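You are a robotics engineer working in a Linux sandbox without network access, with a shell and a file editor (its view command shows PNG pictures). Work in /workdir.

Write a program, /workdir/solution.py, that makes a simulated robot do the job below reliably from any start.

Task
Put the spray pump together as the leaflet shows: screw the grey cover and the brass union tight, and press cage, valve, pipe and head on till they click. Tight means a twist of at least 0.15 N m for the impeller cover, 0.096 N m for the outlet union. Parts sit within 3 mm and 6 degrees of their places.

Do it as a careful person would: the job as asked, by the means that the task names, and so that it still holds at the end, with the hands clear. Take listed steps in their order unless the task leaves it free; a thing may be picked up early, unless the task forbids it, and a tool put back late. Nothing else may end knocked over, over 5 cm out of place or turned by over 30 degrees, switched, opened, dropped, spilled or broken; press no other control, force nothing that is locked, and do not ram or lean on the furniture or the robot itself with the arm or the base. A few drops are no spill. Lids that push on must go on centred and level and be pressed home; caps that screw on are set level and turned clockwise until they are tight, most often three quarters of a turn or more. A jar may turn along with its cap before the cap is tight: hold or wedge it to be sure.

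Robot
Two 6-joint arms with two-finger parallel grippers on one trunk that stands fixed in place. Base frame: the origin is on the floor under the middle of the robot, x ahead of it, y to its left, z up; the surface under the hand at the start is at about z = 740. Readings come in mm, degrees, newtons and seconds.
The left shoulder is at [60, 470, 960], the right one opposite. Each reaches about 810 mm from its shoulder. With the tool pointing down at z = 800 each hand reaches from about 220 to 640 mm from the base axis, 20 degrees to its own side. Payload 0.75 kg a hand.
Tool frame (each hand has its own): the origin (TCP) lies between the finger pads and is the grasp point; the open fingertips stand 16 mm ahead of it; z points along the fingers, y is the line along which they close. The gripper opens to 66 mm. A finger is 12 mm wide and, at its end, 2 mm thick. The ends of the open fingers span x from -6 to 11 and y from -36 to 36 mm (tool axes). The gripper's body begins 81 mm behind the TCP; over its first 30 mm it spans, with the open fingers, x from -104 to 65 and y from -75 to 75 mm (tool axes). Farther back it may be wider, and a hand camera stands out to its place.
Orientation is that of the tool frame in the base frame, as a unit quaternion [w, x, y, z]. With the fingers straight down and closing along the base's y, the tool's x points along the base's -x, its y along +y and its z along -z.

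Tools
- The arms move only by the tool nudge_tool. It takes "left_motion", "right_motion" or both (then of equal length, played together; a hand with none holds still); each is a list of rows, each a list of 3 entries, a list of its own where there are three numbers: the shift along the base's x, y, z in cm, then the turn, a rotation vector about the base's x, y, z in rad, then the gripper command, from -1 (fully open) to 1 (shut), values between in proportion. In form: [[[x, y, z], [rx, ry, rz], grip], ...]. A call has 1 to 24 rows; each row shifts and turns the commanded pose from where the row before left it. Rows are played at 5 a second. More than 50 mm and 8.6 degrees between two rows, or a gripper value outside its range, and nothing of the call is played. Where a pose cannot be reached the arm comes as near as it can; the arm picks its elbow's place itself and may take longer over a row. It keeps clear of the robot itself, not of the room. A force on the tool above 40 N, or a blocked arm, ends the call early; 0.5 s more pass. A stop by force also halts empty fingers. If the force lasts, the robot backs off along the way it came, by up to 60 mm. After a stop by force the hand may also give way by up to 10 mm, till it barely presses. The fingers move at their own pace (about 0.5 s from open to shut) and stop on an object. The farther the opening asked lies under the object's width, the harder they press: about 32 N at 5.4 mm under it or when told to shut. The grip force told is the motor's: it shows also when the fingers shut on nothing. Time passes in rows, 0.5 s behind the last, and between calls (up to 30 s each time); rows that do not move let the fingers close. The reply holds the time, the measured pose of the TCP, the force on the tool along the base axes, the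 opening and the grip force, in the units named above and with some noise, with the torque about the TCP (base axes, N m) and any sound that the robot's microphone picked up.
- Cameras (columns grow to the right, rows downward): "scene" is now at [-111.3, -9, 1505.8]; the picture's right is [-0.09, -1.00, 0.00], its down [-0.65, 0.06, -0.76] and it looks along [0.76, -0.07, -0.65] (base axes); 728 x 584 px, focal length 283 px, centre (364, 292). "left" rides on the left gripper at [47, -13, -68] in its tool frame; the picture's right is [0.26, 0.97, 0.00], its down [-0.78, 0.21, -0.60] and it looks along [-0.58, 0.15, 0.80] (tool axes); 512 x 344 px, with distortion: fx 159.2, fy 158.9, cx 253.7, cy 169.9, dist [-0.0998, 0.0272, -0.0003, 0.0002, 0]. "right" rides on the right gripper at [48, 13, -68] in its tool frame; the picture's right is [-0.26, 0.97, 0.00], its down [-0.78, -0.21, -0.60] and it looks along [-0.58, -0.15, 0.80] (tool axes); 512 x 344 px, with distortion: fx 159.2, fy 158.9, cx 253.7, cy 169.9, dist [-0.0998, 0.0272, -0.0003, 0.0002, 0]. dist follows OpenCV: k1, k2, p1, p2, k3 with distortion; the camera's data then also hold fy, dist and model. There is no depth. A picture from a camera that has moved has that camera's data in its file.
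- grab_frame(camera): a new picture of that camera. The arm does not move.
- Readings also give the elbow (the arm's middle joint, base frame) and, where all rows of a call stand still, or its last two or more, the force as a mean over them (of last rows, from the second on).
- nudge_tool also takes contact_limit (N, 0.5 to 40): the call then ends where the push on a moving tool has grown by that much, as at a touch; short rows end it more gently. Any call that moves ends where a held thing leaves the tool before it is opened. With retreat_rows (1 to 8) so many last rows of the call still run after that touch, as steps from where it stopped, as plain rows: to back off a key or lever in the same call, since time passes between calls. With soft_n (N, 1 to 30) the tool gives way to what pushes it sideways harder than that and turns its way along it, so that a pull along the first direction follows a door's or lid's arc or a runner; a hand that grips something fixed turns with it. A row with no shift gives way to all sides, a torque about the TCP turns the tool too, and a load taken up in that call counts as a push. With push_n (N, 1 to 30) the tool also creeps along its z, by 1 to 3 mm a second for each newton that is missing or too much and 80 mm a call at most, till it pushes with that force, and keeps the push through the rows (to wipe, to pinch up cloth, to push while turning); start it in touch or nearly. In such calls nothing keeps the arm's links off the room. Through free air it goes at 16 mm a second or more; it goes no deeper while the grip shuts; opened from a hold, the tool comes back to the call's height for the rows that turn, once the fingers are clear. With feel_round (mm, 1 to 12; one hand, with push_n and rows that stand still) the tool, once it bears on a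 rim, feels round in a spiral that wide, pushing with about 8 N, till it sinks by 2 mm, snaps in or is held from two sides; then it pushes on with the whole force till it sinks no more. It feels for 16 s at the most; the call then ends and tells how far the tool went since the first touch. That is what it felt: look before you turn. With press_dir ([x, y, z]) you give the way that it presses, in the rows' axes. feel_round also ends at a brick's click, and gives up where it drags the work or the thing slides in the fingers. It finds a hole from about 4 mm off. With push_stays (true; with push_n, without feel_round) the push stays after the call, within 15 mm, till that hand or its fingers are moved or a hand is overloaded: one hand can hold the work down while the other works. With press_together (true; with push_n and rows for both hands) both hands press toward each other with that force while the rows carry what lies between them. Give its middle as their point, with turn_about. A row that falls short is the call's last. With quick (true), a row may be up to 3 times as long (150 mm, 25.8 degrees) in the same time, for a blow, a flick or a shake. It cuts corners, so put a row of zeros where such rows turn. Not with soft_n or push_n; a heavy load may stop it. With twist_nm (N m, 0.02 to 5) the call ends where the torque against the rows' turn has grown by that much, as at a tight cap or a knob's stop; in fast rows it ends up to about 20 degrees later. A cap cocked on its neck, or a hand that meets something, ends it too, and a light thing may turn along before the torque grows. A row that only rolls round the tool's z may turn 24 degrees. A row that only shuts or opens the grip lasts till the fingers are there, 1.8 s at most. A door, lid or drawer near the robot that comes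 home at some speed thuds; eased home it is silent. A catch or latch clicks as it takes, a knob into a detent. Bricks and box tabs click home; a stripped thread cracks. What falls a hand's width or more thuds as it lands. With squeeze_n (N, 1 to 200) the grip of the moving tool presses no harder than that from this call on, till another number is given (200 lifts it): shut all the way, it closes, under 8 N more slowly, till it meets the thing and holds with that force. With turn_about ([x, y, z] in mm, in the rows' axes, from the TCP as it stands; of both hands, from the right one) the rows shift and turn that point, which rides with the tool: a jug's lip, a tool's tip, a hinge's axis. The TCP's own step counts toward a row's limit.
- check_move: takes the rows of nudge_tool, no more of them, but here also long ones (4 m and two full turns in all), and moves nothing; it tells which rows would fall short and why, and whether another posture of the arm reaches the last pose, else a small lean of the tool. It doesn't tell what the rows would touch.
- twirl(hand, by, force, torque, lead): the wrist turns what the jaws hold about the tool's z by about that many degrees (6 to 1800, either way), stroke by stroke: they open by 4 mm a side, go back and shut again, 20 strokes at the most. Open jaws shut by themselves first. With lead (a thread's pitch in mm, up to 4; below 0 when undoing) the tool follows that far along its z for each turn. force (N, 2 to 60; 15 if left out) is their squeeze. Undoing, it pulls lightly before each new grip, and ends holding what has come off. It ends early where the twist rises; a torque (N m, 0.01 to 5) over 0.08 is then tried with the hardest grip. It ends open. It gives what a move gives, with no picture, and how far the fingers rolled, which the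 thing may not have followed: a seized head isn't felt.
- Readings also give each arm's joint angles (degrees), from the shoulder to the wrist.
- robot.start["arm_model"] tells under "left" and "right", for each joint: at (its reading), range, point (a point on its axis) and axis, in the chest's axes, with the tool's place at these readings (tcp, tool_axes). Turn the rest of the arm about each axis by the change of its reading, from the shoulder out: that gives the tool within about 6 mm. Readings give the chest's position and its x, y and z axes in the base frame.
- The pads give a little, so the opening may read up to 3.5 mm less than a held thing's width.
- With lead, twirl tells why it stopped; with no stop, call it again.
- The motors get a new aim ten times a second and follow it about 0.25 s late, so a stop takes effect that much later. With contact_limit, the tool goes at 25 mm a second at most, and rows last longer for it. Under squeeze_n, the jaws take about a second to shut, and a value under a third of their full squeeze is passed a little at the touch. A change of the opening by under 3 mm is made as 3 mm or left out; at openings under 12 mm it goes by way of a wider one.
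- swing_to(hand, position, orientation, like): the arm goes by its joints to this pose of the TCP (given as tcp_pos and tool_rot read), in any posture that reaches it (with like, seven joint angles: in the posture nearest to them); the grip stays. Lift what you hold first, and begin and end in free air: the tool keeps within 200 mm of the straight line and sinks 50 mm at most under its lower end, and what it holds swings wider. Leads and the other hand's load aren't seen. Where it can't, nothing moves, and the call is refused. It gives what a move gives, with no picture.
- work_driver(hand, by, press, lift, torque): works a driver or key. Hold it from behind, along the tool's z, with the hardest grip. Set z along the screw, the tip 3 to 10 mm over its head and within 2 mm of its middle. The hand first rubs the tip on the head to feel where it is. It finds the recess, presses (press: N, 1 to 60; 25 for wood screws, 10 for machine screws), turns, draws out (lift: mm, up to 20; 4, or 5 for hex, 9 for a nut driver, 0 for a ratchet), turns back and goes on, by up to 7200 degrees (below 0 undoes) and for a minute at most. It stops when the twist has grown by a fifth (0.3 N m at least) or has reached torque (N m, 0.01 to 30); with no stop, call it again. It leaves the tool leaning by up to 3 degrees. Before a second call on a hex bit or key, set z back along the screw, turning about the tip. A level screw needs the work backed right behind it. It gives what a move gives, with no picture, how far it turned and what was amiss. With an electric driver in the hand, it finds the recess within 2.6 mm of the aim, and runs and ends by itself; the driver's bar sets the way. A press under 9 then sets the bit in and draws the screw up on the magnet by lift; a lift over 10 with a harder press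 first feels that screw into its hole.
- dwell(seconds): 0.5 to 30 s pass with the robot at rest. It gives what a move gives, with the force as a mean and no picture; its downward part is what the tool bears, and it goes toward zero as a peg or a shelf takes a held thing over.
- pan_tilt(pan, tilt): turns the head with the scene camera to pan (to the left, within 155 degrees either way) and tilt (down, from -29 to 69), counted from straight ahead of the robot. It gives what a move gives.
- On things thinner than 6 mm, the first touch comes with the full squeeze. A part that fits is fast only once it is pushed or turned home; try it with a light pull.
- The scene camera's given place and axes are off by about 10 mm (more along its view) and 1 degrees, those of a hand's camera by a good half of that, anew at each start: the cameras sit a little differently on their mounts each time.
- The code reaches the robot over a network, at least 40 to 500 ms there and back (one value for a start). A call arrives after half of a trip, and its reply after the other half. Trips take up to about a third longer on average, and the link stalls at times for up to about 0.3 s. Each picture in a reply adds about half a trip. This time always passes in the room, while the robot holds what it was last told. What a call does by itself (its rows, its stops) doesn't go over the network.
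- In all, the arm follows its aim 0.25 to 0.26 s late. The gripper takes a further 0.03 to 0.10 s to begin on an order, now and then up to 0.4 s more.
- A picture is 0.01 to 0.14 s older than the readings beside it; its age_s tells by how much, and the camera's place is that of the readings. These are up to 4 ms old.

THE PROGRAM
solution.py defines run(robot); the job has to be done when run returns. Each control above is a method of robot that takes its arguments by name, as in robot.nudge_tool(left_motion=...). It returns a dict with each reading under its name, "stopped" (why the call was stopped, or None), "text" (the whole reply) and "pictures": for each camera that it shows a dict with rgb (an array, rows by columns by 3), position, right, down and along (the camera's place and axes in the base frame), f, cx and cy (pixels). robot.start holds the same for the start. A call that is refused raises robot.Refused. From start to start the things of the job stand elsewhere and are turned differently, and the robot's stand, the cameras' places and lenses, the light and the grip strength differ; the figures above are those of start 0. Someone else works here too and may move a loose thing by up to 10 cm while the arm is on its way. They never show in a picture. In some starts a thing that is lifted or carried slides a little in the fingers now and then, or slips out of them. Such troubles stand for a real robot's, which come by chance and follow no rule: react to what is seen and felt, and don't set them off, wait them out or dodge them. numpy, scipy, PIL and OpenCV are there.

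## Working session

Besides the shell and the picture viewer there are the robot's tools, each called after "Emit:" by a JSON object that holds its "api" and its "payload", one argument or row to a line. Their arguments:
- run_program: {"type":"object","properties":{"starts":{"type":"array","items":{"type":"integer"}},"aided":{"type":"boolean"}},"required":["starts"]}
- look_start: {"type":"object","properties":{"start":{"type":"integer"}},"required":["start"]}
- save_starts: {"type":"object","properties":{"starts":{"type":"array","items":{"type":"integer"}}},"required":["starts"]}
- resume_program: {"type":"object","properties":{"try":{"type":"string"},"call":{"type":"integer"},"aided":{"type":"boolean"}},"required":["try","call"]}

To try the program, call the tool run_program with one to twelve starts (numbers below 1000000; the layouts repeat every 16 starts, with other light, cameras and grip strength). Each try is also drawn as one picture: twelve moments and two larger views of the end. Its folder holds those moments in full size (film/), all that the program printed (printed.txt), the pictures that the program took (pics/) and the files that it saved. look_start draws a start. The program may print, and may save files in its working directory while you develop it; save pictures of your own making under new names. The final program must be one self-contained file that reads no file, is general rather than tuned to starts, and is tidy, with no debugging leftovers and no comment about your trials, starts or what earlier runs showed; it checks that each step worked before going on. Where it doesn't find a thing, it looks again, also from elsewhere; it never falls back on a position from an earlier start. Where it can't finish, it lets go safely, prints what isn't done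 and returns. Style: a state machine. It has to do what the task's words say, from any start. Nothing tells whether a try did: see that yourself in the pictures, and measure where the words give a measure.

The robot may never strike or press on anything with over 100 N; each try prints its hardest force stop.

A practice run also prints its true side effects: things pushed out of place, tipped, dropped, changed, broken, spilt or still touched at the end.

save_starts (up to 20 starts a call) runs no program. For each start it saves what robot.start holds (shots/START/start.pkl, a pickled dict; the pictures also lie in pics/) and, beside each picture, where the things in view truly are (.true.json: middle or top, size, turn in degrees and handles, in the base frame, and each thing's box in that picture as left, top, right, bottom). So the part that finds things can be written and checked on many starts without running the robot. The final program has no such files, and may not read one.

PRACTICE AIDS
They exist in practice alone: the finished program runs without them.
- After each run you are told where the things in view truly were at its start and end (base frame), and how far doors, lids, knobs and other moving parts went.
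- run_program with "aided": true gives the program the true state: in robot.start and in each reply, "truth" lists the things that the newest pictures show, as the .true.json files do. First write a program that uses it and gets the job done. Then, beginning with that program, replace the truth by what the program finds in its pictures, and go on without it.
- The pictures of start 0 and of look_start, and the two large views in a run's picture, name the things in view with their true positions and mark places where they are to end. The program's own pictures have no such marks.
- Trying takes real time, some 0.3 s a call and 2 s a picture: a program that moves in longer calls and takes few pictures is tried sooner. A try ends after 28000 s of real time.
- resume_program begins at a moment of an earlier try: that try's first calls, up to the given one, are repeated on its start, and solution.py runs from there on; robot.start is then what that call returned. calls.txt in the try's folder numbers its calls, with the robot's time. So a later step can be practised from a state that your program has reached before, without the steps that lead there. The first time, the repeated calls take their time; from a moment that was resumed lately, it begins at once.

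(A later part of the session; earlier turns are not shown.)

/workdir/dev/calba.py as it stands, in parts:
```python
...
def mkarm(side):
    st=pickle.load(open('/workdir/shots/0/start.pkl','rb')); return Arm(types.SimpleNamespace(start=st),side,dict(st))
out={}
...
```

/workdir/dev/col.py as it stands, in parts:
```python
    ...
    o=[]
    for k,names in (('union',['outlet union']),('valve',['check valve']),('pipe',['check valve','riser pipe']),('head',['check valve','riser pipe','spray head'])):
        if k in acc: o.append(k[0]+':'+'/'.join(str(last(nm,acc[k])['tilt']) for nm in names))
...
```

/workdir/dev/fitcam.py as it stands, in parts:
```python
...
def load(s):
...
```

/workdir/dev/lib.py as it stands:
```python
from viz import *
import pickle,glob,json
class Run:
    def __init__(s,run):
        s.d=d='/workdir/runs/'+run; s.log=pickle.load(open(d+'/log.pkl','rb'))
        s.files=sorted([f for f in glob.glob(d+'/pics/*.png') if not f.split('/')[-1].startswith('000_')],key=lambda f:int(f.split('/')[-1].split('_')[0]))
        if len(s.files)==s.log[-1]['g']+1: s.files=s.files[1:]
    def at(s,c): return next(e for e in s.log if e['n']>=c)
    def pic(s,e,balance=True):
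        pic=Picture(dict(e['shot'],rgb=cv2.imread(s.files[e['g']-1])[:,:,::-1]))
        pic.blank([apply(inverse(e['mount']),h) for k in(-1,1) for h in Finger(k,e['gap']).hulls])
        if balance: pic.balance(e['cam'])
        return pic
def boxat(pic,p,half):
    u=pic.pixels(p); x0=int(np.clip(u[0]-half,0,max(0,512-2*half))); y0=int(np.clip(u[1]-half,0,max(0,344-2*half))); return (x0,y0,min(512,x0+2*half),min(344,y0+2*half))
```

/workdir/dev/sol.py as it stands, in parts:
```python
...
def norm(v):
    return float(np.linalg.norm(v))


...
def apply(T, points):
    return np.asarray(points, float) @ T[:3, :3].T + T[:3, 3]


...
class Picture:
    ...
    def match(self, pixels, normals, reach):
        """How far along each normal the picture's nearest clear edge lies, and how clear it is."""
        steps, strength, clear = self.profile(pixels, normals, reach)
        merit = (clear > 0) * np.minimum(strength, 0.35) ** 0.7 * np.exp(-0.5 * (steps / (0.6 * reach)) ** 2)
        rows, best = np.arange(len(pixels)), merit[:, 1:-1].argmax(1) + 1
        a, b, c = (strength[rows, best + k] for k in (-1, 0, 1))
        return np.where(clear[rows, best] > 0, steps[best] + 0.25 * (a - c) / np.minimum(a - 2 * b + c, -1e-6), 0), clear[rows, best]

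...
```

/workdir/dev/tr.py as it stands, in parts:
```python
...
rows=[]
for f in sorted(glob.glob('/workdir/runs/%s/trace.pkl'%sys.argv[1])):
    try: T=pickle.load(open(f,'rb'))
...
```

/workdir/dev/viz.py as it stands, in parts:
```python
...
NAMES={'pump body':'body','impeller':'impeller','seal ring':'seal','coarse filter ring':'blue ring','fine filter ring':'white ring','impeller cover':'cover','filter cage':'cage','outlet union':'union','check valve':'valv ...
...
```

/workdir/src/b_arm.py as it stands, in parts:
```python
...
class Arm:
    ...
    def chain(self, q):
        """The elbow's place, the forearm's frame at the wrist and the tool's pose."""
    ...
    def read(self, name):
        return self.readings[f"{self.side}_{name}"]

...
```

```bash
cd /workdir/runs; grep -c STRAIGHTEN 071_*/log.txt | tr '\n' ' '; echo; for s in 137 145; do echo == $s; sed -n '/ACCEPT cover/,/INSERT blue/p' 071_start$s/log.txt | cut -c1-170 | head -42; done; echo == 140; sed -n '/ACCEPT valve/,/INSERT pipe/p' 071_start140/log.txt | cut -c1-190; grep "!" 071_start140/log.txt | cut -c1-220
```

```text
071_start128/log.txt:1 071_start131/log.txt:0 071_start133/log.txt:1 071_start136/log.txt:0 071_start137/log.txt:1 071_start140/log.txt:0 071_start141/log.txt:0 071_start142/log.txt:1 071_start143/log.txt:0 071_start144/log.txt:0 071_start145/log.txt:0 071_start146/log.txt:0 
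== 137
[345] ACCEPT cover t=567 cpu=72
[345] CHECK_BASE blue ring t=567 cpu=72
[345] LOCATE blue ring t=567 cpu=72
[351]   adopt blue ring est[639. 108. 752.]/19/-9 true[638. 110. 754.]/20/161
[351] ASSESS blue ring est[639. 108. 752.]/19/-9 true[638. 110. 754.]/20/161
[351] FETCH blue ring t=581 cpu=72
[351]   hold left slant 50 cost 24 stage 8.5
[371]     ! nudge_tool stopped in row 2 (left hand): the held thing left the tool; the commanded pose is now the measured one stopped in row 2 (left hand): the held thing
[373]   took gap 36.7 F 3.0 pad[-0.6 -0.3  6.1] axis[-43.   1. -38.] blue 0.61/41/1.1
[375]   held gap 36.4 F -2.4 est[634. 114. 767.]/19/-2 true[631. 116. 766.]/21/162 pad[-1.  -0.4  4.9] axis[-43.   1. -38.] blue 0.55/37/1.8
[375] SET_DOWN blue ring t=610 cpu=76
[377]   held gap 36.4 F -1.0 est[390. 211. 806.]/45/-31 true[389. 211. 809.]/47/148 pad[-0.9 -0.6  5. ] axis[-43.  -0. -38.] blue 0.65/37/0.6
[385] LOCATE blue ring t=628 cpu=78
[389]   adopt blue ring est[381. 218. 744.]/1/139 true[380. 217. 747.]/0/148
[389] ASSESS blue ring est[381. 218. 744.]/1/139 true[380. 217. 747.]/0/148
[389] FETCH blue ring t=632 cpu=79
[389]   hold left slant 0 cost 1 direct 8.5
[391]   jump blue ring 3.6/6 est[380. 218. 747.]/6/149 true[380. 217. 747.]/0/148 blue 0.89/80/1.6
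[410]     ! nudge_tool stopped in row 2 (left hand): the held thing left the tool; the commanded pose is now the measured one stopped in row 2 (left hand): the held thing
[412]   took gap 38.2 F 1.2 pad[-0.4  0.3  6.1] axis[  1.   3. -57.] blue 0.60/65/1.7
[414]   held gap 38.2 F -2.6 est[376. 222. 779.]/3/99 true[376. 222. 780.]/0/153 pad[-0.4  0.6  6.6] axis[  2.   3. -57.] blue 0.72/64/0.7
[414] INSERT blue ring t=660 cpu=81
== 145
[329] ACCEPT cover t=544 cpu=85
[329] CHECK_BASE blue ring t=544 cpu=85
[329] LOCATE blue ring t=544 cpu=85
[334]   adopt blue ring est[652.  65. 751.]/16/-34 true[650.  69. 753.]/18/76
[334] ASSESS blue ring est[652.  65. 751.]/16/-34 true[650.  69. 753.]/18/76
[334] FETCH blue ring t=555 cpu=86
[334]   hold left slant 60 cost 35 stage 8.5
[336]   unseen blue ring blue 0.09/78/0.9
[338]   unseen blue ring blue 0.12/77/0.5
[338] TROUBLE fetch it is no longer where it was
[338] RECOVER blue ring est[652.  65. 751.]/16/-34 true[657.  10. 747.]/0/73
[339] CHECK_BASE blue ring t=564 cpu=89
[341] LOCATE blue ring t=567 cpu=90
[345]   adopt blue ring est[656.   8. 750.]/2/86 true[657.  10. 747.]/0/73
[345] ASSESS blue ring est[656.   8. 750.]/2/86 true[657.  10. 747.]/0/73
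[345] FETCH blue ring t=575 cpu=91
[345] DEAD_END blue ring t=575 cpu=91
[345] TROUBLE dead_end there is no way to take it
[345] RECOVER blue ring est[656.   8. 750.]/2/86 true[657.  10. 747.]/0/73
[346] CHECK_BASE blue ring t=578 cpu=91
[348] LOCATE blue ring t=582 cpu=92
[352]   adopt blue ring est[659.   6. 747.]/1/-174 true[657.  10. 747.]/0/73
[352] ASSESS blue ring est[659.   6. 747.]/1/-174 true[657.  10. 747.]/0/73
[352] FETCH blue ring t=590 cpu=93
[352] DEAD_END blue ring t=590 cpu=94
[352] TROUBLE dead_end it is out of reach
[352] RECOVER blue ring est[659.   6. 747.]/1/-174 true[657.  10. 747.]/0/73
[353] CHECK_BASE blue ring t=593 cpu=94
[355] LOCATE blue ring t=596 cpu=94
[359]   adopt blue ring est[658.   7. 748.]/2/175 true[657.  10. 747.]/0/73
[359] ASSESS blue ring est[658.   7. 748.]/2/175 true[657.  10. 747.]/0/73
[359] FETCH blue ring t=604 cpu=95
[359] DEAD_END blue ring t=604 cpu=96
[359] TROUBLE dead_end it is out of reach
[359] RECOVER blue ring est[658.   7. 748.]/2/175 true[657.  10. 747.]/0/73
[360] CHECK_BASE blue ring t=607 cpu=96
[362] LOCATE blue ring t=610 cpu=96
[368]   adopt blue ring est[652.  21. 759.]/8/-61 true[657.  10. 747.]/0/73
[368] ASSESS blue ring est[652.  21. 759.]/8/-61 true[657.  10. 747.]/0/73
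[368] FETCH blue ring t=622 cpu=98
[368] DEAD_END blue ring t=622 cpu=98
[370]   jump blue ring 4.9/2 est[653.  17. 756.]/7/-67 true[657.  10. 747.]/0/73 blue 0.48/76/4.0
== 140
[861] ACCEPT valve t=1418 cpu=148
[861] CHECK_BASE pipe t=1418 cpu=148
[861] LOCATE pipe t=1418 cpu=148
[868]   adopt pipe est[ 691. -297.  783.]/3/34 true[ 694. -288.  784.]/25/153
[868] ASSESS pipe est[ 691. -297.  783.]/3/34 true[ 694. -288.  784.]/25/153
[868] FETCH pipe t=1436 cpu=153
[868]   hold right slant 30 cost 10 direct 44
[870]   unseen pipe pipe 0.19/90/0.9
[872]   jump pipe 2.9/16 est[ 692. -297.  780.]/16/-50 true[ 694. -288.  784.]/25/153 pipe 0.72/90/2.6
[874]   jump pipe 2.1/9 est[ 694. -298.  781.]/23/-38 true[ 694. -288.  784.]/25/153 pipe 0.75/90/1.6
[908]   unseen pipe pipe 0.00/0/0.0
[908]   took gap 0.0 F -1.7 pad[-253.2  -38.2  -32.5] axis[-35.   1. -45.] pipe 0.00/0/0.0
[910] TROUBLE fetch it is not in the hand
[910] RECOVER pipe est[ 691. -347.  800.]/21/-28 true[ 694. -288.  784.]/25/153
[913] CHECK_BASE pipe t=1527 cpu=155
[919] LOCATE pipe t=1536 cpu=157
[923]   adopt pipe est[ 694. -296.  778.]/25/-33 true[ 694. -288.  784.]/25/153
[923] ASSESS pipe est[ 694. -296.  778.]/25/-33 true[ 694. -288.  784.]/25/153
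[923] FETCH pipe t=1548 cpu=158
[923]   hold right slant -40 cost 33 direct 44
[946]   took gap 15.6 F 0.2 pad[ 0.8 -0.3 47.2] axis[ 36.  -0. -44.] pipe 0.71/45/0.9
[948]   held gap 15.6 F -3.0 est[ 699. -297.  812.]/25/-36 true[ 697. -288.  817.]/25/154 pad[ 0.8 -0.4 47.3] axis[ 36.   0. -45.] pipe 0.75/44/0.4
[948] INSERT pipe t=1587 cpu=161
[340]     ! nudge_tool stopped in row 8 (left hand): the torque grew by the amount asked; the commanded pose is now the measured one stopped in row 8 (left hand): the torque grew by the amount asked; the commanded pose i
[380]     ! nudge_tool stopped in row 4 (left hand): the held thing left the tool; the commanded pose is now the measured one stopped in row 4 (left hand): the held thing left the tool; the commanded pose is now the meas
[456]     ! nudge_tool stopped in row 1 (left hand): the held thing left the tool; the commanded pose is now the measured one stopped in row 1 (left hand): the held thing left the tool; the commanded pose is now the meas
[564]     ! nudge_tool  heard: snap
[748]     ! nudge_tool stopped in row 21 (right hand): the torque grew by the amount asked; the commanded pose is now the measured one stopped in row 21 (right hand): the torque grew by the amount asked; the commanded po
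[754]     ! nudge_tool stopped in row 1 (right hand): the force on the tool passed its limit at 40 N (the readings are from after the stop); the commanded pose is now the measured one stopped in row 1 (right hand): the f
[854]     ! nudge_tool  heard: snap
[979]     ! nudge_tool  heard: snap
[1152]     ! nudge_tool  heard: snap
```

```bash
cd /workdir/runs && echo == 136; sed -n '/INSERT union/,/ACCEPT union/p' 071_start136/log.txt | cut -c1-170 | grep -v "press 10"| tail -32; echo == 133;  sed -n '/ACCEPT cage/,$p' 071_start133/log.txt | grep -v "press\|jump\|unseen\|adopt\|CHECK_BASE\|LOCATE" | cut -c1-180
```

```text
== 136
[672] INSERT union t=1141 cpu=151
[674]   held gap 24.3 F -1.7 est[ 21.  -11.1  90.9]/1 true[ 23.2 -12.6  95. ]/19 pad[-6.5 -0.3 17.9] axis[ 30.  -2. -49.] unio 0.62/44/1.1 body 0.80/118/1.3
[711]   held gap 24.3 F 1.1 est[ 0.9  1.2 52.3]/2 true[ 3.2 -0.6 57. ]/18 pad[-6.6 -0.1 18.7] axis[ 30.  -0. -49.] unio 0.64/36/0.9 body 0.75/117/0.8
[712]     press 6 [2.  0.5 6.9] [320.5 -44.1 818.3]
[715] LOCATE union t=1198 cpu=156
[719] ASSESS union est[-2.5  0.9 52.8]/4 true[-2.8  2.4 53. ]/37
[719] SCREW union t=1206 cpu=157
[748]   adopt union est[-3.   3.8 52.3]/27 true[-3.8  2.4 53. ]/34
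[774]   adopt union est[-4.  -1.3 51.9]/16 true[-3.5 -0.6 53. ]/37
[792]   adopt union est[-3.3 -0.9 48.2]/3 true[ 0.5  0.4 53. ]/0
[804]   jump body 4.0/0 est[306.   2. 772.]/1/-89 true[305.  -1. 771.]/0/-91 body 0.73/132/2.3
[823]   jump body 3.1/0 est[308.  -1. 772.]/1/-92 true[307.  -4. 771.]/0/-93 body 0.77/136/1.9
[841]   jump body 5.2/1 est[312.  -5. 772.]/1/-97 true[310.  -8. 771.]/0/-98 body 0.85/133/3.6
[857]     ! nudge_tool stopped in row 19 (right hand): the torque grew by the amount asked; the commanded pose is now the measured one stopped in row 19 (right hand): the
[859]     press 20 [-1.  -1.  20.1] [305.8 -50.2 814.1]
[862]   tighten 0.35 q5 34
[865] LOCATE union t=1468 cpu=171
[869] ASSESS union est[-0.2  0.  46.2]/2 true[-0.5  0.7 47. ]/0
[869] ACCEPT union t=1474 cpu=172
== 133
[691] ACCEPT cage t=1369 cpu=142
[700]   ends [0. 0.] 0.00 est[ 640. -217.  750.]/91/123 true[ 642. -219.  753.]/90/126
[702]   ends [1.3 1. ] 1.29 est[ 642. -220.  749.]/86/127 true[ 642. -219.  753.]/90/126
[706]   ends [1.2 1. ] 1.17 est[ 641. -219.  750.]/86/127 true[ 642. -219.  753.]/90/126
[706] ASSESS union est[ 641. -219.  750.]/86/127 true[ 642. -219.  753.]/90/126
[706] FETCH union t=1426 cpu=154
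[706]   hold right slant 96 cost 47 stage 16
[719]   touch F [-0.1  0.5  4.5] short by [ 1.   1.2 10.2]
[719] TROUBLE fetch something is in the fingers' way
[719] RECOVER union est[ 641. -219.  752.]/87/127 true[ 642. -218.  753.]/90/128
[729]   ends [0.9 0.8] 0.95 est[ 645. -219.  750.]/84/129 true[ 642. -218.  753.]/90/128
[731]   ends [1.1 0.9] 1.07 est[ 644. -218.  751.]/84/128 true[ 642. -218.  753.]/90/128
[734]   ends [1.3 1. ] 1.27 est[ 643. -219.  751.]/85/129 true[ 642. -218.  753.]/90/128
[734] ASSESS union est[ 643. -219.  751.]/85/129 true[ 642. -218.  753.]/90/128
[734] FETCH union t=1503 cpu=169
[734]   hold right slant 90 cost 58 stage 16
[753]   touch F [4.3 0.9 5.2] short by [ 1.   0.7 10.1]
[753] TROUBLE fetch something is in the fingers' way
[753] RECOVER union est[ 642. -218.  751.]/89/129 true[ 642. -218.  753.]/90/128
[763]   ends [1.1 1. ] 1.10 est[ 643. -219.  750.]/85/128 true[ 642. -218.  753.]/90/128
[765]   ends [1.1 1. ] 1.10 est[ 643. -219.  751.]/85/128 true[ 642. -218.  753.]/90/128
[768]   ends [1.2 1. ] 1.22 est[ 643. -219.  751.]/86/129 true[ 642. -218.  753.]/90/128
[768] ASSESS union est[ 643. -219.  751.]/86/129 true[ 642. -218.  753.]/90/128
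[768] FETCH union t=1600 cpu=186
[768]   hold right slant -70 cost 57 stage 16
[783]   touch F [-2.6 -1.8  7.4] short by [ 1.2 -0.   7.7]
[791]   took gap 24.4 F 3.0 pad[-5.7  1.3 16.4] axis[ 54.   0. -20.] unio 0.70/42/0.7
[793]   held gap 24.4 F -2.5 est[ 638. -219.  782.]/86/128 true[ 637. -217.  783.]/90/128 pad[-5.7  1.3 16.4] axis[ 54.  -0. -19.] unio 0.73/42/0.5
[793] SET_DOWN union t=1643 cpu=189
[795]   held gap 24.4 F -0.1 est[ 392. -210.  800.]/90/90 true[ 393. -208.  802.]/93/-84 pad[-5.2  1.2 16.2] axis[ 54.  -0. -18.] unio 0.79/42/0.6
[809]   ends [1.2 1. ] 1.25 est[ 396. -208.  749.]/90/92 true[ 395. -208.  753.]/90/-88
[811]   ends [1.2 1. ] 1.25 est[ 396. -208.  749.]/90/92 true[ 395. -208.  753.]/90/-88
[811] ASSESS union est[ 396. -208.  749.]/90/92 true[ 395. -208.  753.]/90/-88
[811] FETCH union t=1688 cpu=201
[811]   hold right slant -50 cost 18 direct 16
[829]   took gap 24.4 F 4.0 pad[ 3.6 -0.1 14.6] axis[ 43.   1. -37.] unio 0.53/40/1.0
[831]   held gap 24.4 F -2.9 est[ 393. -211.  789.]/88/90 true[ 394. -210.  791.]/90/-88 pad[ 4.4 -0.2 14.5] axis[ 42.   2. -38.] unio 0.63/41/1.5
[831] INSERT union t=1727 cpu=204
[833]   held gap 24.4 F 1.1 est[345. -62. 848.]/1/69 true[347. -61. 848.]/2/-81 pad[ 4.5 -0.6 14.1] axis[ 42.   3. -38.] unio 0.54/40/0.8 body 0.73/153/2.7
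[849]   touch F [-4.2 -4.6  4.8] short by [-0.2  0.1  2.6]
[850]   held gap 24.4 F 4.8 est[ 0.3  0.4 54.3]/1 true[ 0.5  1.2 55. ]/4 pad[ 4.8 -0.6 14. ] axis[ 42.   4. -38.] unio 0.57/41/0.8 body 0.73/107/0.8
[858] ASSESS union est[-0.5 -0.7 52.8]/2 true[-0.8  0.2 53. ]/0
[858] SCREW union t=1780 cpu=209
[959]     ! nudge_tool stopped in row 20 (right hand): the torque grew by the amount asked; the commanded pose is now the measured one stopped in row 20 (right hand): the torque gr
[964]   tighten 0.38 q5 32
[971] ASSESS union est[-0.7 -0.2 47.5]/6 true[-0.3  0.3 47. ]/0
[971] ACCEPT union t=2012 cpu=222
[977] ASSESS valve est[ 559. -265.  753.]/90/-143 true[ 559. -268.  760.]/90/-143
[977] FETCH valve t=2030 cpu=224
[977]   hold right slant 70 cost 35 stage 20
[1009]   took gap 20.4 F 0.2 pad[ 3.5 -0.6 19.4] axis[-53.  -0. -20.] valv 0.71/43/1.4
[1011]   held gap 20.4 F -2.7 est[ 560. -274.  800.]/94/-143 true[ 561. -273.  801.]/90/-142 pad[ 3.  -0.4 19.8] axis[-54.  -1. -19.] valv 0.74/45/0.9
[1011] SET_DOWN valve t=2096 cpu=230
[1014]   held gap 20.0 F 1.5 est[ 392. -207.  807.]/13/-59 true[ 392. -206.  808.]/10/-37 pad[ 2.9 -0.  19.5] axis[-53.   0. -20.] valv 1.00/12/0.8
[1027] ASSESS valve est[ 386. -208.  761.]/3/-138 true[ 387. -207.  760.]/0/-34
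[1027] FETCH valve t=2135 cpu=237
[1027]   hold right slant 0 cost 0 direct 20
[1044]   took gap 20.0 F 1.8 pad[-0.7 -0.3 20.3] axis[  1.   0. -57.] valv 0.67/54/0.6
[1046]   held gap 20.0 F -1.7 est[ 388. -207.  801.]/4/-144 true[ 389. -206.  800.]/0/-34 pad[-0.6 -0.1 20.5] axis[  1.   0. -57.] valv 0.73/55/0.4
[1046] INSERT valve t=2166 cpu=239
[1048]   held gap 20.0 F -0.3 est[  2.    1.7 107.3]/1 true[  2.7   3.3 107. ]/3 pad[-0.5  0.1 20.5] axis[ -0.   0. -57.] valv 0.67/54/0.6 body 0.74/134/0.9 unio 0.74/49/1.9
[1069]   held gap 20.0 F 4.0 est[ 0.5  0.8 75.7]/3 true[ 0.7  2.3 76. ]/6 pad[-0.5 -0.  20.6] axis[ -4.   1. -57.] valv 0.62/54/1.5 body 0.78/131/1.3 unio 0.73/25/0.4
[1073]     ! nudge_tool  heard: snap
[1080] ASSESS valve est[ 1.7  1.  67.6]/1 true[ 1.   1.3 70. ]/4
[1080] ACCEPT valve t=2224 cpu=244
[1085] ASSESS pipe est[ 588. -221.  785.]/23/115 true[ 587. -221.  784.]/22/177
[1085] FETCH pipe t=2239 cpu=246
[1085]   hold right slant 20 cost 7 direct 44
[1108]   took gap 15.5 F 2.8 pad[ 0.8 -1.2 43.6] axis[-21.  -0. -53.] pipe 0.79/68/0.7
[1110]   held gap 15.5 F -3.8 est[ 586. -222.  815.]/22/97 true[ 587. -221.  816.]/22/177 pad[ 0.7 -1.  43.7] axis[-21.  -0. -53.] pipe 0.86/68/0.2
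[1110] INSERT pipe t=2282 cpu=247
[1112]   held gap 15.5 F 0.2 est[ -0.8   1.  145.2]/2 true[ -1.    2.3 145. ]/1 pad[ 0.6 -1.  43.5] axis[-21.  -1. -53.] pipe 0.76/68/0.5 body 0.73/150/0.6 valv 0.48/79/1.0
[1139]   held gap 15.5 F 1.5 est[  0.8   1.  104.6]/1 true[  1.    2.3 105. ]/1 pad[ 0.6 -1.1 43.7] axis[-22.  -0. -53.] pipe 0.68/68/0.5 body 0.73/149/1.0 valv 0.43/53/0.3
[1144]   touch F [-0.5  0.2  5.6] short by [ 0.2 -0.   1.3]
[1149]     ! nudge_tool  heard: snap
[1156] ASSESS pipe est[ 0.2 -0.9 96.5]/2 true[ 0.2  0.2 97. ]/1
[1156] ACCEPT pipe t=2360 cpu=254
[1176] ASSESS head est[ 734. -181.  771.]/52/178 true[ 419. -372.  755.]/180/-149
[1176] FETCH head t=2418 cpu=257
[1176]   hold right slant 4 cost 13 direct 25.5
[1196]   touch F [-3.9 -2.8  4.4] short by [-5.2  2.9 11.6]
[1196] TROUBLE fetch something is in the fingers' way
[1196] RECOVER head est[ 731. -185.  773.]/52/177 true[ 419. -372.  755.]/180/-149
[1210] ASSESS head est[ 736. -195.  762.]/2/157 true[ 419. -372.  755.]/180/-149
[1210] FETCH head t=2486 cpu=262
[1210]   hold right slant 48 cost 31 stage 25.5
[1229]   took gap 0.0 F 1.9 pad[-2.6 -1.  20.1] axis[-42.   0. -38.] head 0.21/30/0.6
[1230] TROUBLE fetch it is not in the hand
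[1230] RECOVER head est[ 731. -182.  796.]/4/-101 true[ 419. -372.  755.]/180/-149
[1270] ASSESS head est[ 420. -372.  753.]/176/148 true[ 419. -372.  755.]/180/-149
[1270] FETCH head t=2636 cpu=275
[1270]   hold right slant 140 cost 28 stage 8
[1294]   took gap 15.5 F 1.6 pad[0.4 0.7 8. ] axis[-36.   2.  44.] head 0.70/49/1.2
[1296]   held gap 15.5 F -3.1 est[ 419. -370.  797.]/177/-139 true[ 420. -371.  797.]/179/-149 pad[ 1.3 -0.1  7.3] axis[-36.   4.  44.] head 0.76/52/1.6
[1296] SET_DOWN head t=2685 cpu=282
[1299]   held gap 15.5 F 1.3 est[ 387. -210.  799.]/85/-60 true[ 389. -210.  800.]/86/-71 pad[ 1.3 -0.1  7.3] axis[-36.   4.  44.] head 0.00/0/0.0
[1300]     ! nudge_tool stopped in row 7 (right hand): the arm was blocked (forearm on something outside); the commanded pose is now the measured one the right forearm leant on som
[1301]     ! swing_to  the right forearm leant on something, up to 12 N
[1301] TROUBLE set_down the right arm was stopped (stopped in row 7 (right hand): the arm was blocked (forearm on something outside); the commanded pose is now the measured one)
[1301] RECOVER head est[ 399. -202.  785.]/86/-61 true[ 400. -201.  785.]/87/-69
[1302]     ! nudge_tool  the right forearm leant on something, up to 13 N
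[1303]   held gap 15.5 F -2.1 est[ 395. -206.  807.]/85/-61 true[ 397. -206.  808.]/86/-71 pad[ 1.3 -0.1  7.3] axis[-36.   4.  44.] head 0.00/0/0.0
[1305]   held gap 15.5 F 1.3 est[ 389. -210.  804.]/84/-60 true[ 391. -210.  805.]/85/-73 pad[ 1.3 -0.1  7.3] axis[-36.   4.  44.] head 0.00/0/0.0
[1306]     ! nudge_tool  the right forearm leant on something, up to 16 N
[1307]     ! nudge_tool  the right forearm leant on something, up to 22 N
[1308]     ! nudge_tool  the right forearm leant on something, up to 12 N
[1309]     ! nudge_tool  the right forearm leant on something, up to 12 N
[1310]     ! nudge_tool  the right forearm leant on something, up to 15 N
[1311]     ! nudge_tool  the right forearm leant on something, up to 19 N
[1312]     ! nudge_tool  the right forearm leant on something, up to 20 N
[1313]     ! nudge_tool  the right forearm leant on something, up to 21 N
[1314]     ! nudge_tool  the right forearm leant on something, up to 15 N
[1315]     ! nudge_tool  the right forearm leant on something, up to 14 N
[1316]     ! nudge_tool  the right forearm leant on something, up to 13 N
[1317]     ! nudge_tool  the right forearm leant on something, up to 20 N
[1318]     ! nudge_tool  the right forearm leant on something, up to 20 N
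[1319]     ! nudge_tool  the right forearm leant on something, up to 20 N
[1320]     ! nudge_tool  the right forearm leant on something, up to 18 N
[1320]   touch F [ 0.  -0.9  7.3] short by [ 0.8  1.4 16.4]
[1321]     ! nudge_tool  the right forearm leant on something, up to 17 N
[1322]     ! swing_to  the right forearm leant on something, up to 18 N
[1323]     ! nudge_tool  the right forearm leant on something, up to 12 N
[1339] ASSESS pipe est[ 3.   2.9 97.5]/11 true[ 1.  6. 99.]/5
[1339] ACCEPT pipe t=2792 cpu=295
[1344] ASSESS head est[ 389. -199.  749.]/67/-51 true[ 387. -202.  754.]/64/-81
[1344] FETCH head t=2806 cpu=297
[1344]   hold right slant -30 cost 8 direct 25.5
[1370]   took gap 36.6 F 0.8 pad[ 0.3  0.7 23.6] axis[ 31.  -0. -48.] head 0.74/31/0.6
[1372]   held gap 36.6 F -2.2 est[ 385. -201.  791.]/67/-51 true[ 386. -201.  792.]/65/-80 pad[ 0.7 -0.1 24.8] axis[ 29.   1. -49.] head 0.84/31/1.4
[1372] INSERT head t=2853 cpu=300
[1375]   held gap 36.6 F -2.1 est[ 22.2 -12.2 196.9]/1 true[ 21. -10. 199.]/2 pad[ 0.9  0.  23.6] axis[ 28.  -0. -50.] head 0.81/31/1.2 body 0.72/94/0.6 pipe 0.00/0/0.0
[1402]   touch F [-3.  -4.4  5.1] short by [1.2 1.2 5.3]
[1403]   held gap 36.6 F 5.1 est[  5.4   2.7 166.8]/1 true[  4.   4. 167.]/6 pad[ 0.7  0.4 21.9] axis[ 28.  -4. -50.] head 0.77/30/0.3 body 0.68/82/0.7 pipe 0.00/0/0.0
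[1433]   held gap 36.6 F 3.0 est[  3.9   2.5 162.9]/2 true[  2.   3. 163.]/4 pad[ 0.7  0.5 21.6] axis[ 28.  -4. -49.] head 0.80/30/0.1 body 0.64/80/0.4 pipe 0.00/0/0.0
[1438]     ! nudge_tool  heard: snap
[1445] ASSESS head est[  2.1  -0.1 155. ]/7 true[  2.   1. 154.]/4
[1445] STRAIGHTEN head t=2974 cpu=307
[1497] ASSESS head est[ -0.1  -0.8 154.3]/5 true[ -0.  -0. 154.]/2
[1497] ACCEPT head t=3061 cpu=313
[1497] FINISH body t=3061 cpu=313
```

```bash
cd /workdir/dev && cat > moves.py <<'E'
from lib import *
import re,os,sys
sh=np.array([[60,470],[60,-470]])
for d in sorted(sum([glob.glob('/workdir/runs/%s_*'%r) for r in sys.argv[1:]],[])):
    if not os.path.exists(d+'/log.pkl'): continue
    L=open(d+'/log.txt').read().split('\n'); log=pickle.load(open(d+'/log.pkl','rb'))
    ev=[(int(m[1]),m[2],m[3]) for l in L if (m:=re.match(r'\[(\d+)\] ([A-Z_]+) ([a-z]+(?: ring)?)',l))]
    took={}
    cur=None
    for l in L:
        if (m:=re.match(r'\[(\d+)\] FETCH ([a-z]+(?: ring)?)',l)): cur=m[2]
        if (m:=re.match(r'\[(\d+)\]   took',l)): took.setdefault(cur,int(m[1]))
    last={}
    for e in log:
        for t in e['truth'] or []:
            n=NAMES.get(t['name'],t['name']); c=np.array(t['centre'])
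            if e['n']>took.get(n,1e9)-2: continue
            if n in last and norm(c-last[n][1])>25:
                st=[x for x in ev if x[0]<e['n']][-1]
                print(d[-12:],n,last[n][0],e['n'],last[n][1].astype(int),c.astype(int),'d%.0f'%norm(c-last[n][1]),'r%.0f'%np.linalg.norm(sh-c[:2],axis=1).min(),'tilt',last[n][2],t['tilt'],st[1],st[2])
            last[n]=(e['n'],c,t['tilt'])
E
python3 moves.py 047 050 053 056 065 068 071
```

```text
/047_start38 blue ring 406 408 [573  91 756] [586 118 756] d30 r633 tilt 0 0 LOCATE blue ring
/047_start44 pipe 1050 1052 [ 596 -212  783] [ 616 -245  784] d39 r600 tilt 0 17 LOCATE pipe
/050_start36 white ring 350 352 [580 201 755] [575 246 755] d45 r562 tilt 0 0 LOCATE blue ring
/050_start37 valve 402 405 [ 564 -266  760] [ 542 -217  760] d54 r544 tilt 90 90 LOCATE cover
/050_start37 pipe 402 405 [ 592 -220  783] [ 586 -181  783] d39 r600 tilt 0 27 LOCATE cover
/050_start37 riser board 402 405 [ 556 -260  750] [ 552 -235  750] d25 r545 tilt 0 0 LOCATE cover
/050_start38 cover 239 241 [517 269 769] [539 248 769] d30 r528 tilt 0 0 FETCH cover
/053_start33 cage 909 912 [624 268 765] [554 244 765] d74 r543 tilt 0 0 FETCH white ring
/053_start39 cover 160 162 [508 258 769] [557 242 769] d52 r547 tilt 0 0 FETCH seal
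/053_start45 union 677 680 [ 551 -312  762] [ 523 -297  762] d32 r494 tilt 90 90 FETCH union
/053_start45 union 682 686 [ 520 -297  762] [  34 -190   59] d861 r281 tilt 90 90 CHECK_BASE union
/053_start54 blue ring 347 349 [573  89 756] [560 127 756] d40 r606 tilt 0 0 LOCATE blue ring
/053_start58 blue ring 352 356 [606 133 756] [606 190 756] d57 r614 tilt 0 0 FETCH blue ring
/053_start58 valve 583 594 [ 494 -331  760] [ 287 -305  751] d209 r281 tilt 90 90 FETCH union
/056_start64 blue ring 339 341 [634 138 756] [594 153 756] d43 r621 tilt 0 0 FETCH blue ring
/056_start74 valve 597 602 [ 494 -331  760] [ 208 -272  751] d292 r247 tilt 90 90 FETCH union
065_start101 pipe 588 594 [ 588 -244  783] [ 550 -245  757] d46 r539 tilt 28 90 FETCH union
065_start109 union 686 690 [ 551 -311  762] [ 521 -317  762] d31 r486 tilt 90 90 LOCATE union
068_start101 pipe 593 603 [ 590 -243  783] [ 549 -239  758] d48 r541 tilt 29 90 CHECK_BASE union
068_start122 valve 564 577 [ 494 -331  760] [ 387 -306  751] d110 r366 tilt 90 90 FETCH union
068_start122 valve 577 582 [ 387 -306  751] [ 269 -291  751] d119 r275 tilt 90 90 FETCH union
068_start124 blue ring 78 86 [625 163 756] [591 224 756] d70 r585 tilt 0 0 FETCH impeller
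068_start126 cage 487 490 [645 296 761] [681 382 756] d93 r627 tilt 14 0 LOCATE cage
071_start133 head 1108 1110 [ 575 -334  763] [ 569 -344  794] d33 r524 tilt 64 79 FETCH pipe
071_start133 riser board 1108 1110 [ 555 -272  750] [ 560 -278  775] d26 r536 tilt 0 15 FETCH pipe
071_start133 head 1110 1112 [ 569 -344  794] [ 419 -372  755] d157 r372 tilt 79 180 INSERT pipe
071_start133 riser board 1110 1112 [ 560 -278  775] [ 566 -274  750] d26 r543 tilt 15 0 INSERT pipe
071_start140 pipe 861 864 [ 593 -213  783] [ 649 -234  784] d60 r635 tilt 0 20 LOCATE pipe
071_start140 riser board 861 864 [ 556 -251  750] [ 593 -259  750] d38 r573 tilt 0 0 LOCATE pipe
071_start140 pipe 864 866 [ 649 -234  784] [ 694 -288  784] d70 r660 tilt 20 25 LOCATE pipe
071_start140 head 864 866 [ 558 -318  764] [ 583 -346  764] d38 r537 tilt 0 0 LOCATE pipe
071_start140 riser board 864 866 [ 593 -259  750] [ 631 -298  750] d54 r596 tilt 0 0 LOCATE pipe
071_start140 head 898 908 [ 583 -346  764] [ 559 -363  754] d31 r510 tilt 0 64 FETCH pipe
071_start145 blue ring 334 336 [650  69 753] [657  10 747] d60 r754 tilt 18 0 FETCH blue ring
071_start146 cage 488 490 [583 264 765] [511 257 765] d72 r499 tilt 0 0 FETCH cage
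```

```bash
cd /workdir/runs && sed -n '/FETCH union/,/INSERT union/p' 068_start122/log.txt | cut -c1-170 | head -14; cd ../dev; python3 - <<'E'
from lib import *
R=Run('068_start122')
for e in R.log:
    if 556<=e['n']<=585:
        print(e['n'],[(t['name'][:6],t['centre'],t['yaw']) for t in e['truth'] if t['name'] in('check valve','outlet union','riser board')])
tr=pickle.load(open(R.d+'/trace.pkl','rb'))
for e in tr:
    if 560<=e['n']<=580: print(e['n'],e['who'],e['p1'][:3,3],e['F'],e['gap'])
print(tr[[e['n'] for e in tr].index(575)]['p1'][:3,:3].round(2).tolist())
tr=pickle.load(open('/workdir/runs/071_start133/trace.pkl','rb'))
s=pickle.load(open('/workdir/shots/0/start.pkl','rb'))
class F: start=s
a=Arm(F,'right',dict(s))
for e in tr:
    if e['n'] in(1298,1300,1302,1304,1310,1320):
        el,wr,T=a.chain(e['q1']); print(e['n'],e['q1'],'elbow',el,'wrist',wr[:3,3],'tcp',T[:3,3])
E
cat ov.py | head -30
```

```text
[555] FETCH union t=988 cpu=118
[555]   hold right slant 90 cost 28 stage 16
[576]   touch F [-5.5 -5.   7.7] short by [0.6 0.5 3.8]
[577]   jump union 1.1/5 est[ 509. -175.  752.]/94/-22 true[ 508. -173.  753.]/90/-20 unio 0.85/63/1.0
[584]   took gap 24.5 F 0.4 pad[-3.7 -0.  14.3] axis[-57.  -1.   1.] unio 0.72/49/0.4
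[586]   held gap 24.5 F -3.9 est[ 508. -175.  788.]/94/-22 true[ 507. -173.  789.]/91/-18 pad[-3.5 -0.  14.5] axis[-57.  -1.   1.] unio 0.81/49/0.2
[586] SET_DOWN union t=1036 cpu=121
[588]   held gap 24.5 F -1.7 est[ 394. -208.  805.]/89/91 true[ 393. -208.  806.]/87/78 pad[-3.5 -0.1 14.5] axis[-57.  -0.  -0.] unio 0.82/49/0.6
[595] LOCATE union t=1056 cpu=123
[599]   adopt union est[ 391. -209.  750.]/91/89 true[ 389. -209.  753.]/90/91
[601]   ends [1.2 1. ] 1.28 est[ 390. -210.  751.]/91/90 true[ 389. -209.  753.]/90/91
[603]   ends [1.3 1. ] 1.30 est[ 391. -210.  750.]/91/90 true[ 389. -209.  753.]/90/91
[603] ASSESS union est[ 391. -210.  750.]/91/90 true[ 389. -209.  753.]/90/91
[603] FETCH union t=1073 cpu=133
558 [('outlet', [508.0, -173.0, 753.0], 70.0), ('check ', [494.0, -331.0, 760.0], -38.0), ('riser ', [565.0, -260.0, 750.0], -87.0)]
560 [('outlet', [508.0, -173.0, 753.0], 70.0), ('check ', [494.0, -331.0, 760.0], -38.0), ('riser ', [565.0, -260.0, 750.0], -87.0)]
564 [('outlet', [508.0, -173.0, 753.0], 70.0), ('check ', [494.0, -331.0, 760.0], -38.0), ('riser ', [565.0, -260.0, 750.0], -87.0)]
577 [('outlet', [508.0, -173.0, 753.0], 70.0), ('check ', [387.0, -306.0, 751.0], 173.0), ('riser ', [566.0, -259.0, 750.0], -87.0)]
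582 [('outlet', [508.0, -173.0, 753.0], 70.0), ('check ', [269.0, -291.0, 751.0], 173.0), ('riser ', [566.0, -260.0, 750.0], -87.0)]
584 [('outlet', [508.0, -171.0, 754.0], 69.0), ('check ', [269.0, -291.0, 751.0], 173.0), ('riser ', [566.0, -260.0, 750.0], -87.0)]
561 inch<steer [ 512.1 -174.   781.9] [-0.9 -1.2  0.9] 40.7
562 inch<steer [ 512.2 -174.2  781.8] [ 1.2 -0.1  0.6] 40.7
563 inch<steer [ 509.5 -176.   781.9] [-1.8 -0.9  1.4] 40.7
565 inch<approach [ 511.  -175.1  778.8] [-4.7 -3.2  0.7] 40.7
566 inch<approach [ 512.4 -174.1  776.6] [-2.3 -1.7  1.1] 40.7
567 inch<approach [ 510.4 -176.2  773.9] [-4.8 -4.1  1.1] 40.7
568 inch<approach [ 511.7 -175.2  770.1] [-4.7 -3.7  0.9] 40.7
569 inch<approach [ 513.2 -173.5  769.3] [ 0.5 -0.4  1. ] 40.7
570 inch<approach [ 509.4 -175.8  766.8] [-2.1 -1.8  0.2] 40.7
571 inch<approach [ 511.  -174.7  766.1] [-0.5 -0.5  0.6] 40.7
572 inch<approach [ 511.9 -173.9  765.8] [ 1.8 -0.1  1.6] 40.7
573 inch<approach [ 510.9 -175.2  765.6] [-0.5  0.3  1.4] 40.7
574 inch<approach [ 510.3 -175.7  764.1] [-4.6 -3.1  5.2] 41.0
575 inch<approach [ 511.  -175.   764.1] [-6.7 -4.3  7.7] 41.0
576 inch<approach [ 511.5 -174.6  764.1] [-5.5 -5.   7.7] 41.0
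578 press<f [ 509.7 -177.7  763.9] [2.8 2.4 3.4] 40.5
579 inch<steer [ 510.9 -178.2  764.4] [2.9 0.5 7.9] 40.9
580 press<f [ 513.1 -176.5  765. ] [1.1 2.  1.7] 40.7
[[-0.94, 0.34, 0.0], [0.34, 0.94, -0.03], [-0.01, -0.03, -1.0]]
1298 [ 59.6  47.1  84.2 -43.   87.4 141.2] elbow [ 191.7 -245.2 1120.1] wrist [305.7 -50.7 922.2] tcp [ 377.7 -196.8  806.6]
1302 [ 59.2  46.9  82.8 -43.8  87.8 142.3] elbow [ 192.9 -246.7 1121.2] wrist [311.  -48.3 929.7] tcp [ 385.6 -193.   814. ]
1304 [ 59.7  46.9  84.1 -43.8  88.  142.1] elbow [ 191.2 -245.5 1121. ] wrist [305.4 -50.3 924. ] tcp [ 379.5 -197.1  810.7]
1310 [ 59.4  50.   81.8 -42.9  88.  142.6] elbow [ 196.7 -239.1 1106.8] wrist [310.7 -46.6 906.9] tcp [ 380.6 -195.1  793.1]
1320 [ 59.7  50.7  83.4 -44.1  84.8 144.8] elbow [ 196.2 -236.9 1103.7] wrist [305.1 -50.7 895.2] tcp [ 381. -195.  780.]
"ov.py RUN part half call [call..]: crops round a part: plain + overlay of the best fits, at the first picture from each call on"
from viz import *
import pickle,glob,json
run,name,half=sys.argv[1],sys.argv[2].replace('_',' '),int(sys.argv[3]); d='/workdir/runs/'+run
log=pickle.load(open(d+'/log.pkl','rb')); files=sorted(glob.glob(d+'/pics/*.png'))
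files=[f for f in files if f.endswith(("left.png","right.png")) and not f.split("/")[-1].startswith("000_")]; files.sort(key=lambda f:int(f.split('/')[-1].split('_')[0]))
files=files[-log[-1]['g']:] if len(files)==log[-1]['g']+1 else files
ims=[]; plain='plain' in sys.argv
def load(e):
    pic=Picture(dict(e['shot'],rgb=cv2.imread(files[e['g']-1])[:,:,::-1]))
    pic.blank([apply(inverse(e['mount']),h) for s in(-1,1) for h in Finger(s,e['gap']).hulls]); return pic
for c in [int(a) for a in sys.argv[4:] if a.isdigit()]:
    e=next(e for e in log if e['n']>=c); pic=load(e); tc=inverse(e['cam'])
    Ms={n:(e['fits'][n][0] if n in e['fits'] else tc@T) for n,T in e['parts'].items()}
    for n in e['fits']: Ms.setdefault(n,e['fits'][n][0])
    u=pic.pixels(apply(Ms[name],[0,0,TH[name]/2])) if name in Ms else np.array([256,172])
    x0=int(np.clip(u[0]-half,0,max(0,512-2*half))); y0=int(np.clip(u[1]-half,0,max(0,344-2*half))); box=(x0,y0,min(512,x0+2*half),min(344,y0+2*half))
    sc=max(1,round(170/half))
    items=[(SHAPES[n],M,[(SHAPES[m],N) for m,N in Ms.items() if m!=n]) for n,M in Ms.items() if n in e['fits']]
    a=overlay(pic,[],sc,box); b=overlay(pic,items,sc,box)
    f=e['fits'].get(name); cv2.putText(b,'%d %s'%(e['n'],'%.2f/%.0f'%f[1:3] if f else ''),(3,12),0,.45,(0,255,255),1)
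    ims+=[a,b] if plain else [b]
mont(ims,4,'/workdir/pics/m.png')
```

```bash
cd /workdir/dev; python3 - <<'E'
from lib import *
tr=pickle.load(open('/workdir/runs/071_start140/trace.pkl','rb'))
for e in tr:
    if 748<=e['n']<=757 or 861<=e['n']<=866 or 897<=e['n']<=909: print(e['n'],e['who'][:16],e['p1'][:3,3],e['F'],e['M'][2],e['gap'],e['q1'] if e['n']>800 else '')
R=Run('071_start140')
for e in R.log:
    if 890<=e['n']<=910: print(e['n'],apply(e['parts']['pipe'],[0,0,34]),e['fits'].get('pipe',[0])[1:])
E
cd ../runs; sed -n '/FETCH white/,/ACCEPT white/p' 071_start143/log.txt | cut -c1-170 | head -34
```

```text
749 roll<screw [311.1 -56.8 814.5] [ 0.5 -0.4  8.4] 0.02 24.2 
750 press<f [311.1 -56.7 814.4] [-0.2  0.5 18.7] -0.02 24.2 
751 roll<tighten [311.1 -56.7 814.2] [ 0.6  2.  18.8] 0.33 24.2 
752 roll<tighten [311.1 -56.7 814.2] [ 2.6  0.8 18.2] 0.32 24.2 
753 ease<screw [311.1 -56.8 814.3] [-1.  -3.6 10.2] 0.08 24.2 
755 open_to<screw [311.8 -59.3 811.8] [1.  1.2 4.2] -0.03 30.7 
756 follow<move [309.8 -64.5 836.9] [-0.6 -1.5 -3.2] -0.05 33.8 
757 follow<move [316.6 -82.2 896. ] [ 2.8  3.6 -1.3] -0.05 65.8 
863 follow<move [ 670.3 -215.5  830.9] [-7.1 -0.2  8.5] -0.08 65.3 [22.5 52.  56.3  3.4 39.9 70. ]
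865 follow<move [ 689.  -256.4  812.9] [-5.5 -0.9  0. ] -0.06 65.8 [18.5 56.1 50.9  3.6 44.  -1.3]
897 inch<steer [ 674.7 -309.   800.5] [ 9.7  1.3 -1.7] -0.01 33.0 [ 9.  58.3 47.8 23.9 57.4 -8. ]
899 inch<steer [ 656.2 -313.3  801.1] [ 6.7  0.6 -1.7] -0.08 33.0 [  9.1  52.4  59.4  25.   51.  -10.6]
900 inch<steer [ 621.4 -323.9  799.3] [ 5.9  0.9 -1.6] 0.01 33.0 [  9.1  44.7  75.   25.8  42.8 -12.8]
902 inch<steer [ 554.2 -339.8  797.4] [ 5.4  1.6 -1.2] 0.03 33.0 [  9.1  33.3  97.8  30.7  30.8 -18.8]
906 inch<steer [ 430.  -378.7  791.6] [ 3.7  0.3 -2.1] 0.02 33.0 [  8.5  17.  131.4  52.1  12.6 -39.3]
907 open_to<take [ 429.5 -378.7  791.7] [ 4.   1.3 -1.7] 0.0 0.0 [  8.4  16.9 131.6  53.8  12.5 -40.6]
893 [ 694.1 -297.7  780.9] (np.float64(0.8951272242505786), np.float64(71.0), 1.0450317228192414, np.float64(1.2284985654790637))
898 [ 693.4 -297.8  781.6] (np.float64(0.9552689868531304), np.float64(85.80000000000001), 0.699273467201719, np.float64(1.344640650185116))
908 [ 696.3 -345.7  772. ] (0.0, 0.0, 0.0, 0.0)
[439] FETCH white ring t=670 cpu=78
[439]   hold left slant 0 cost 2 direct 7.5
[454]     ! nudge_tool stopped in row 4 (left hand): the held thing left the tool; the commanded pose is now the measured one stopped in row 4 (left hand): the held thing
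[456]   took gap 36.8 F 2.7 pad[1.6 0.6 6.3] axis[  3.  -1. -57.] whit 0.57/64/1.1
[458]   adopt white ring est[461.  94. 762.]/13/172 true[458.  98. 751.]/15/-76
[458]   held gap 39.5 F -2.1 est[461.  94. 762.]/13/172 true[458.  98. 751.]/15/-76 pad[-3.5  0.4 15.9] axis[ -6.   5. -56.] whit 0.45/72/3.1
[458] INSERT white ring t=692 cpu=80
[460]   unseen white ring whit 0.15/73/2.0
[460] TROUBLE insert it is not to be seen in the hand
[460] RECOVER white ring est[  0.   -0.1 126.4]/1 true[155.3  72.4   5. ]/15
[462]   unseen white ring whit 0.10/73/0.8
[464] CHECK_BASE white ring t=704 cpu=83
[466] LOCATE white ring t=706 cpu=83
[468]   unseen white ring whit 0.76/69/3.4
[470]   unseen white ring whit 0.75/65/2.9
[473]   unseen white ring whit 0.66/65/2.9
[473] TROUBLE locate it is not to be seen at its seat
[473] RECOVER white ring est[ 0.1 -0.1 81.5]/0 true[155.3  72.4   5. ]/15
[474] CHECK_BASE white ring t=723 cpu=87
[476] LOCATE white ring t=727 cpu=87
[480]   adopt white ring est[469.  98. 750.]/2/122 true[458.  98. 751.]/15/-76
[480] ASSESS white ring est[469.  98. 750.]/2/122 true[458.  98. 751.]/15/-76
[480] FETCH white ring t=734 cpu=89
[480]   hold left slant 0 cost 2 direct 7.5
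[483]   jump white ring 6.6/13 est[464.  94. 752.]/14/172 true[458.  98. 751.]/15/-76 whit 0.86/83/2.7
[499]   took gap 39.0 F 1.6 pad[0.3 1.2 7.7] axis[ -1.   1. -57.] whit 0.67/66/0.9
[501]   held gap 39.0 F -3.1 est[463.  95. 791.]/16/173 true[457.  99. 791.]/15/-76 pad[0.3 1.3 8.1] axis[ -0.   1. -57.] whit 0.73/66/0.5
[501] INSERT white ring t=761 cpu=91
[503]   held gap 39.0 F -0.4 est[  3.1  -8.7 124.1]/1 true[  2.3  -7.6 125. ]/2 pad[0.4 1.3 8.3] axis[  1.   0. -57.] whit 0.63/66/0.5 body 0.75/100/0.3 cove 0.81/49/0.6
[532]   jump white ring 1.9/10 est[-0.9  1.6 91.4]/10 true[-0.7  1.4 91. ]/7 whit 0.69/55/1.7
[532]   held gap 38.8 F 1.7 est[-0.7  1.4 91.4]/10 true[-0.7  1.4 91. ]/7 pad[-0.3  0.2  7. ] axis[ 11.   5. -56.] whit 0.69/55/1.7 body 0.72/126/0.6 cove 0.68/50/0.6
[541] LOCATE white ring t=806 cpu=94
[545] ASSESS white ring est[-1.   0.3 82.2]/2 true[-0.7  0.4 82. ]/0
[545] ACCEPT white ring t=812 cpu=96
```

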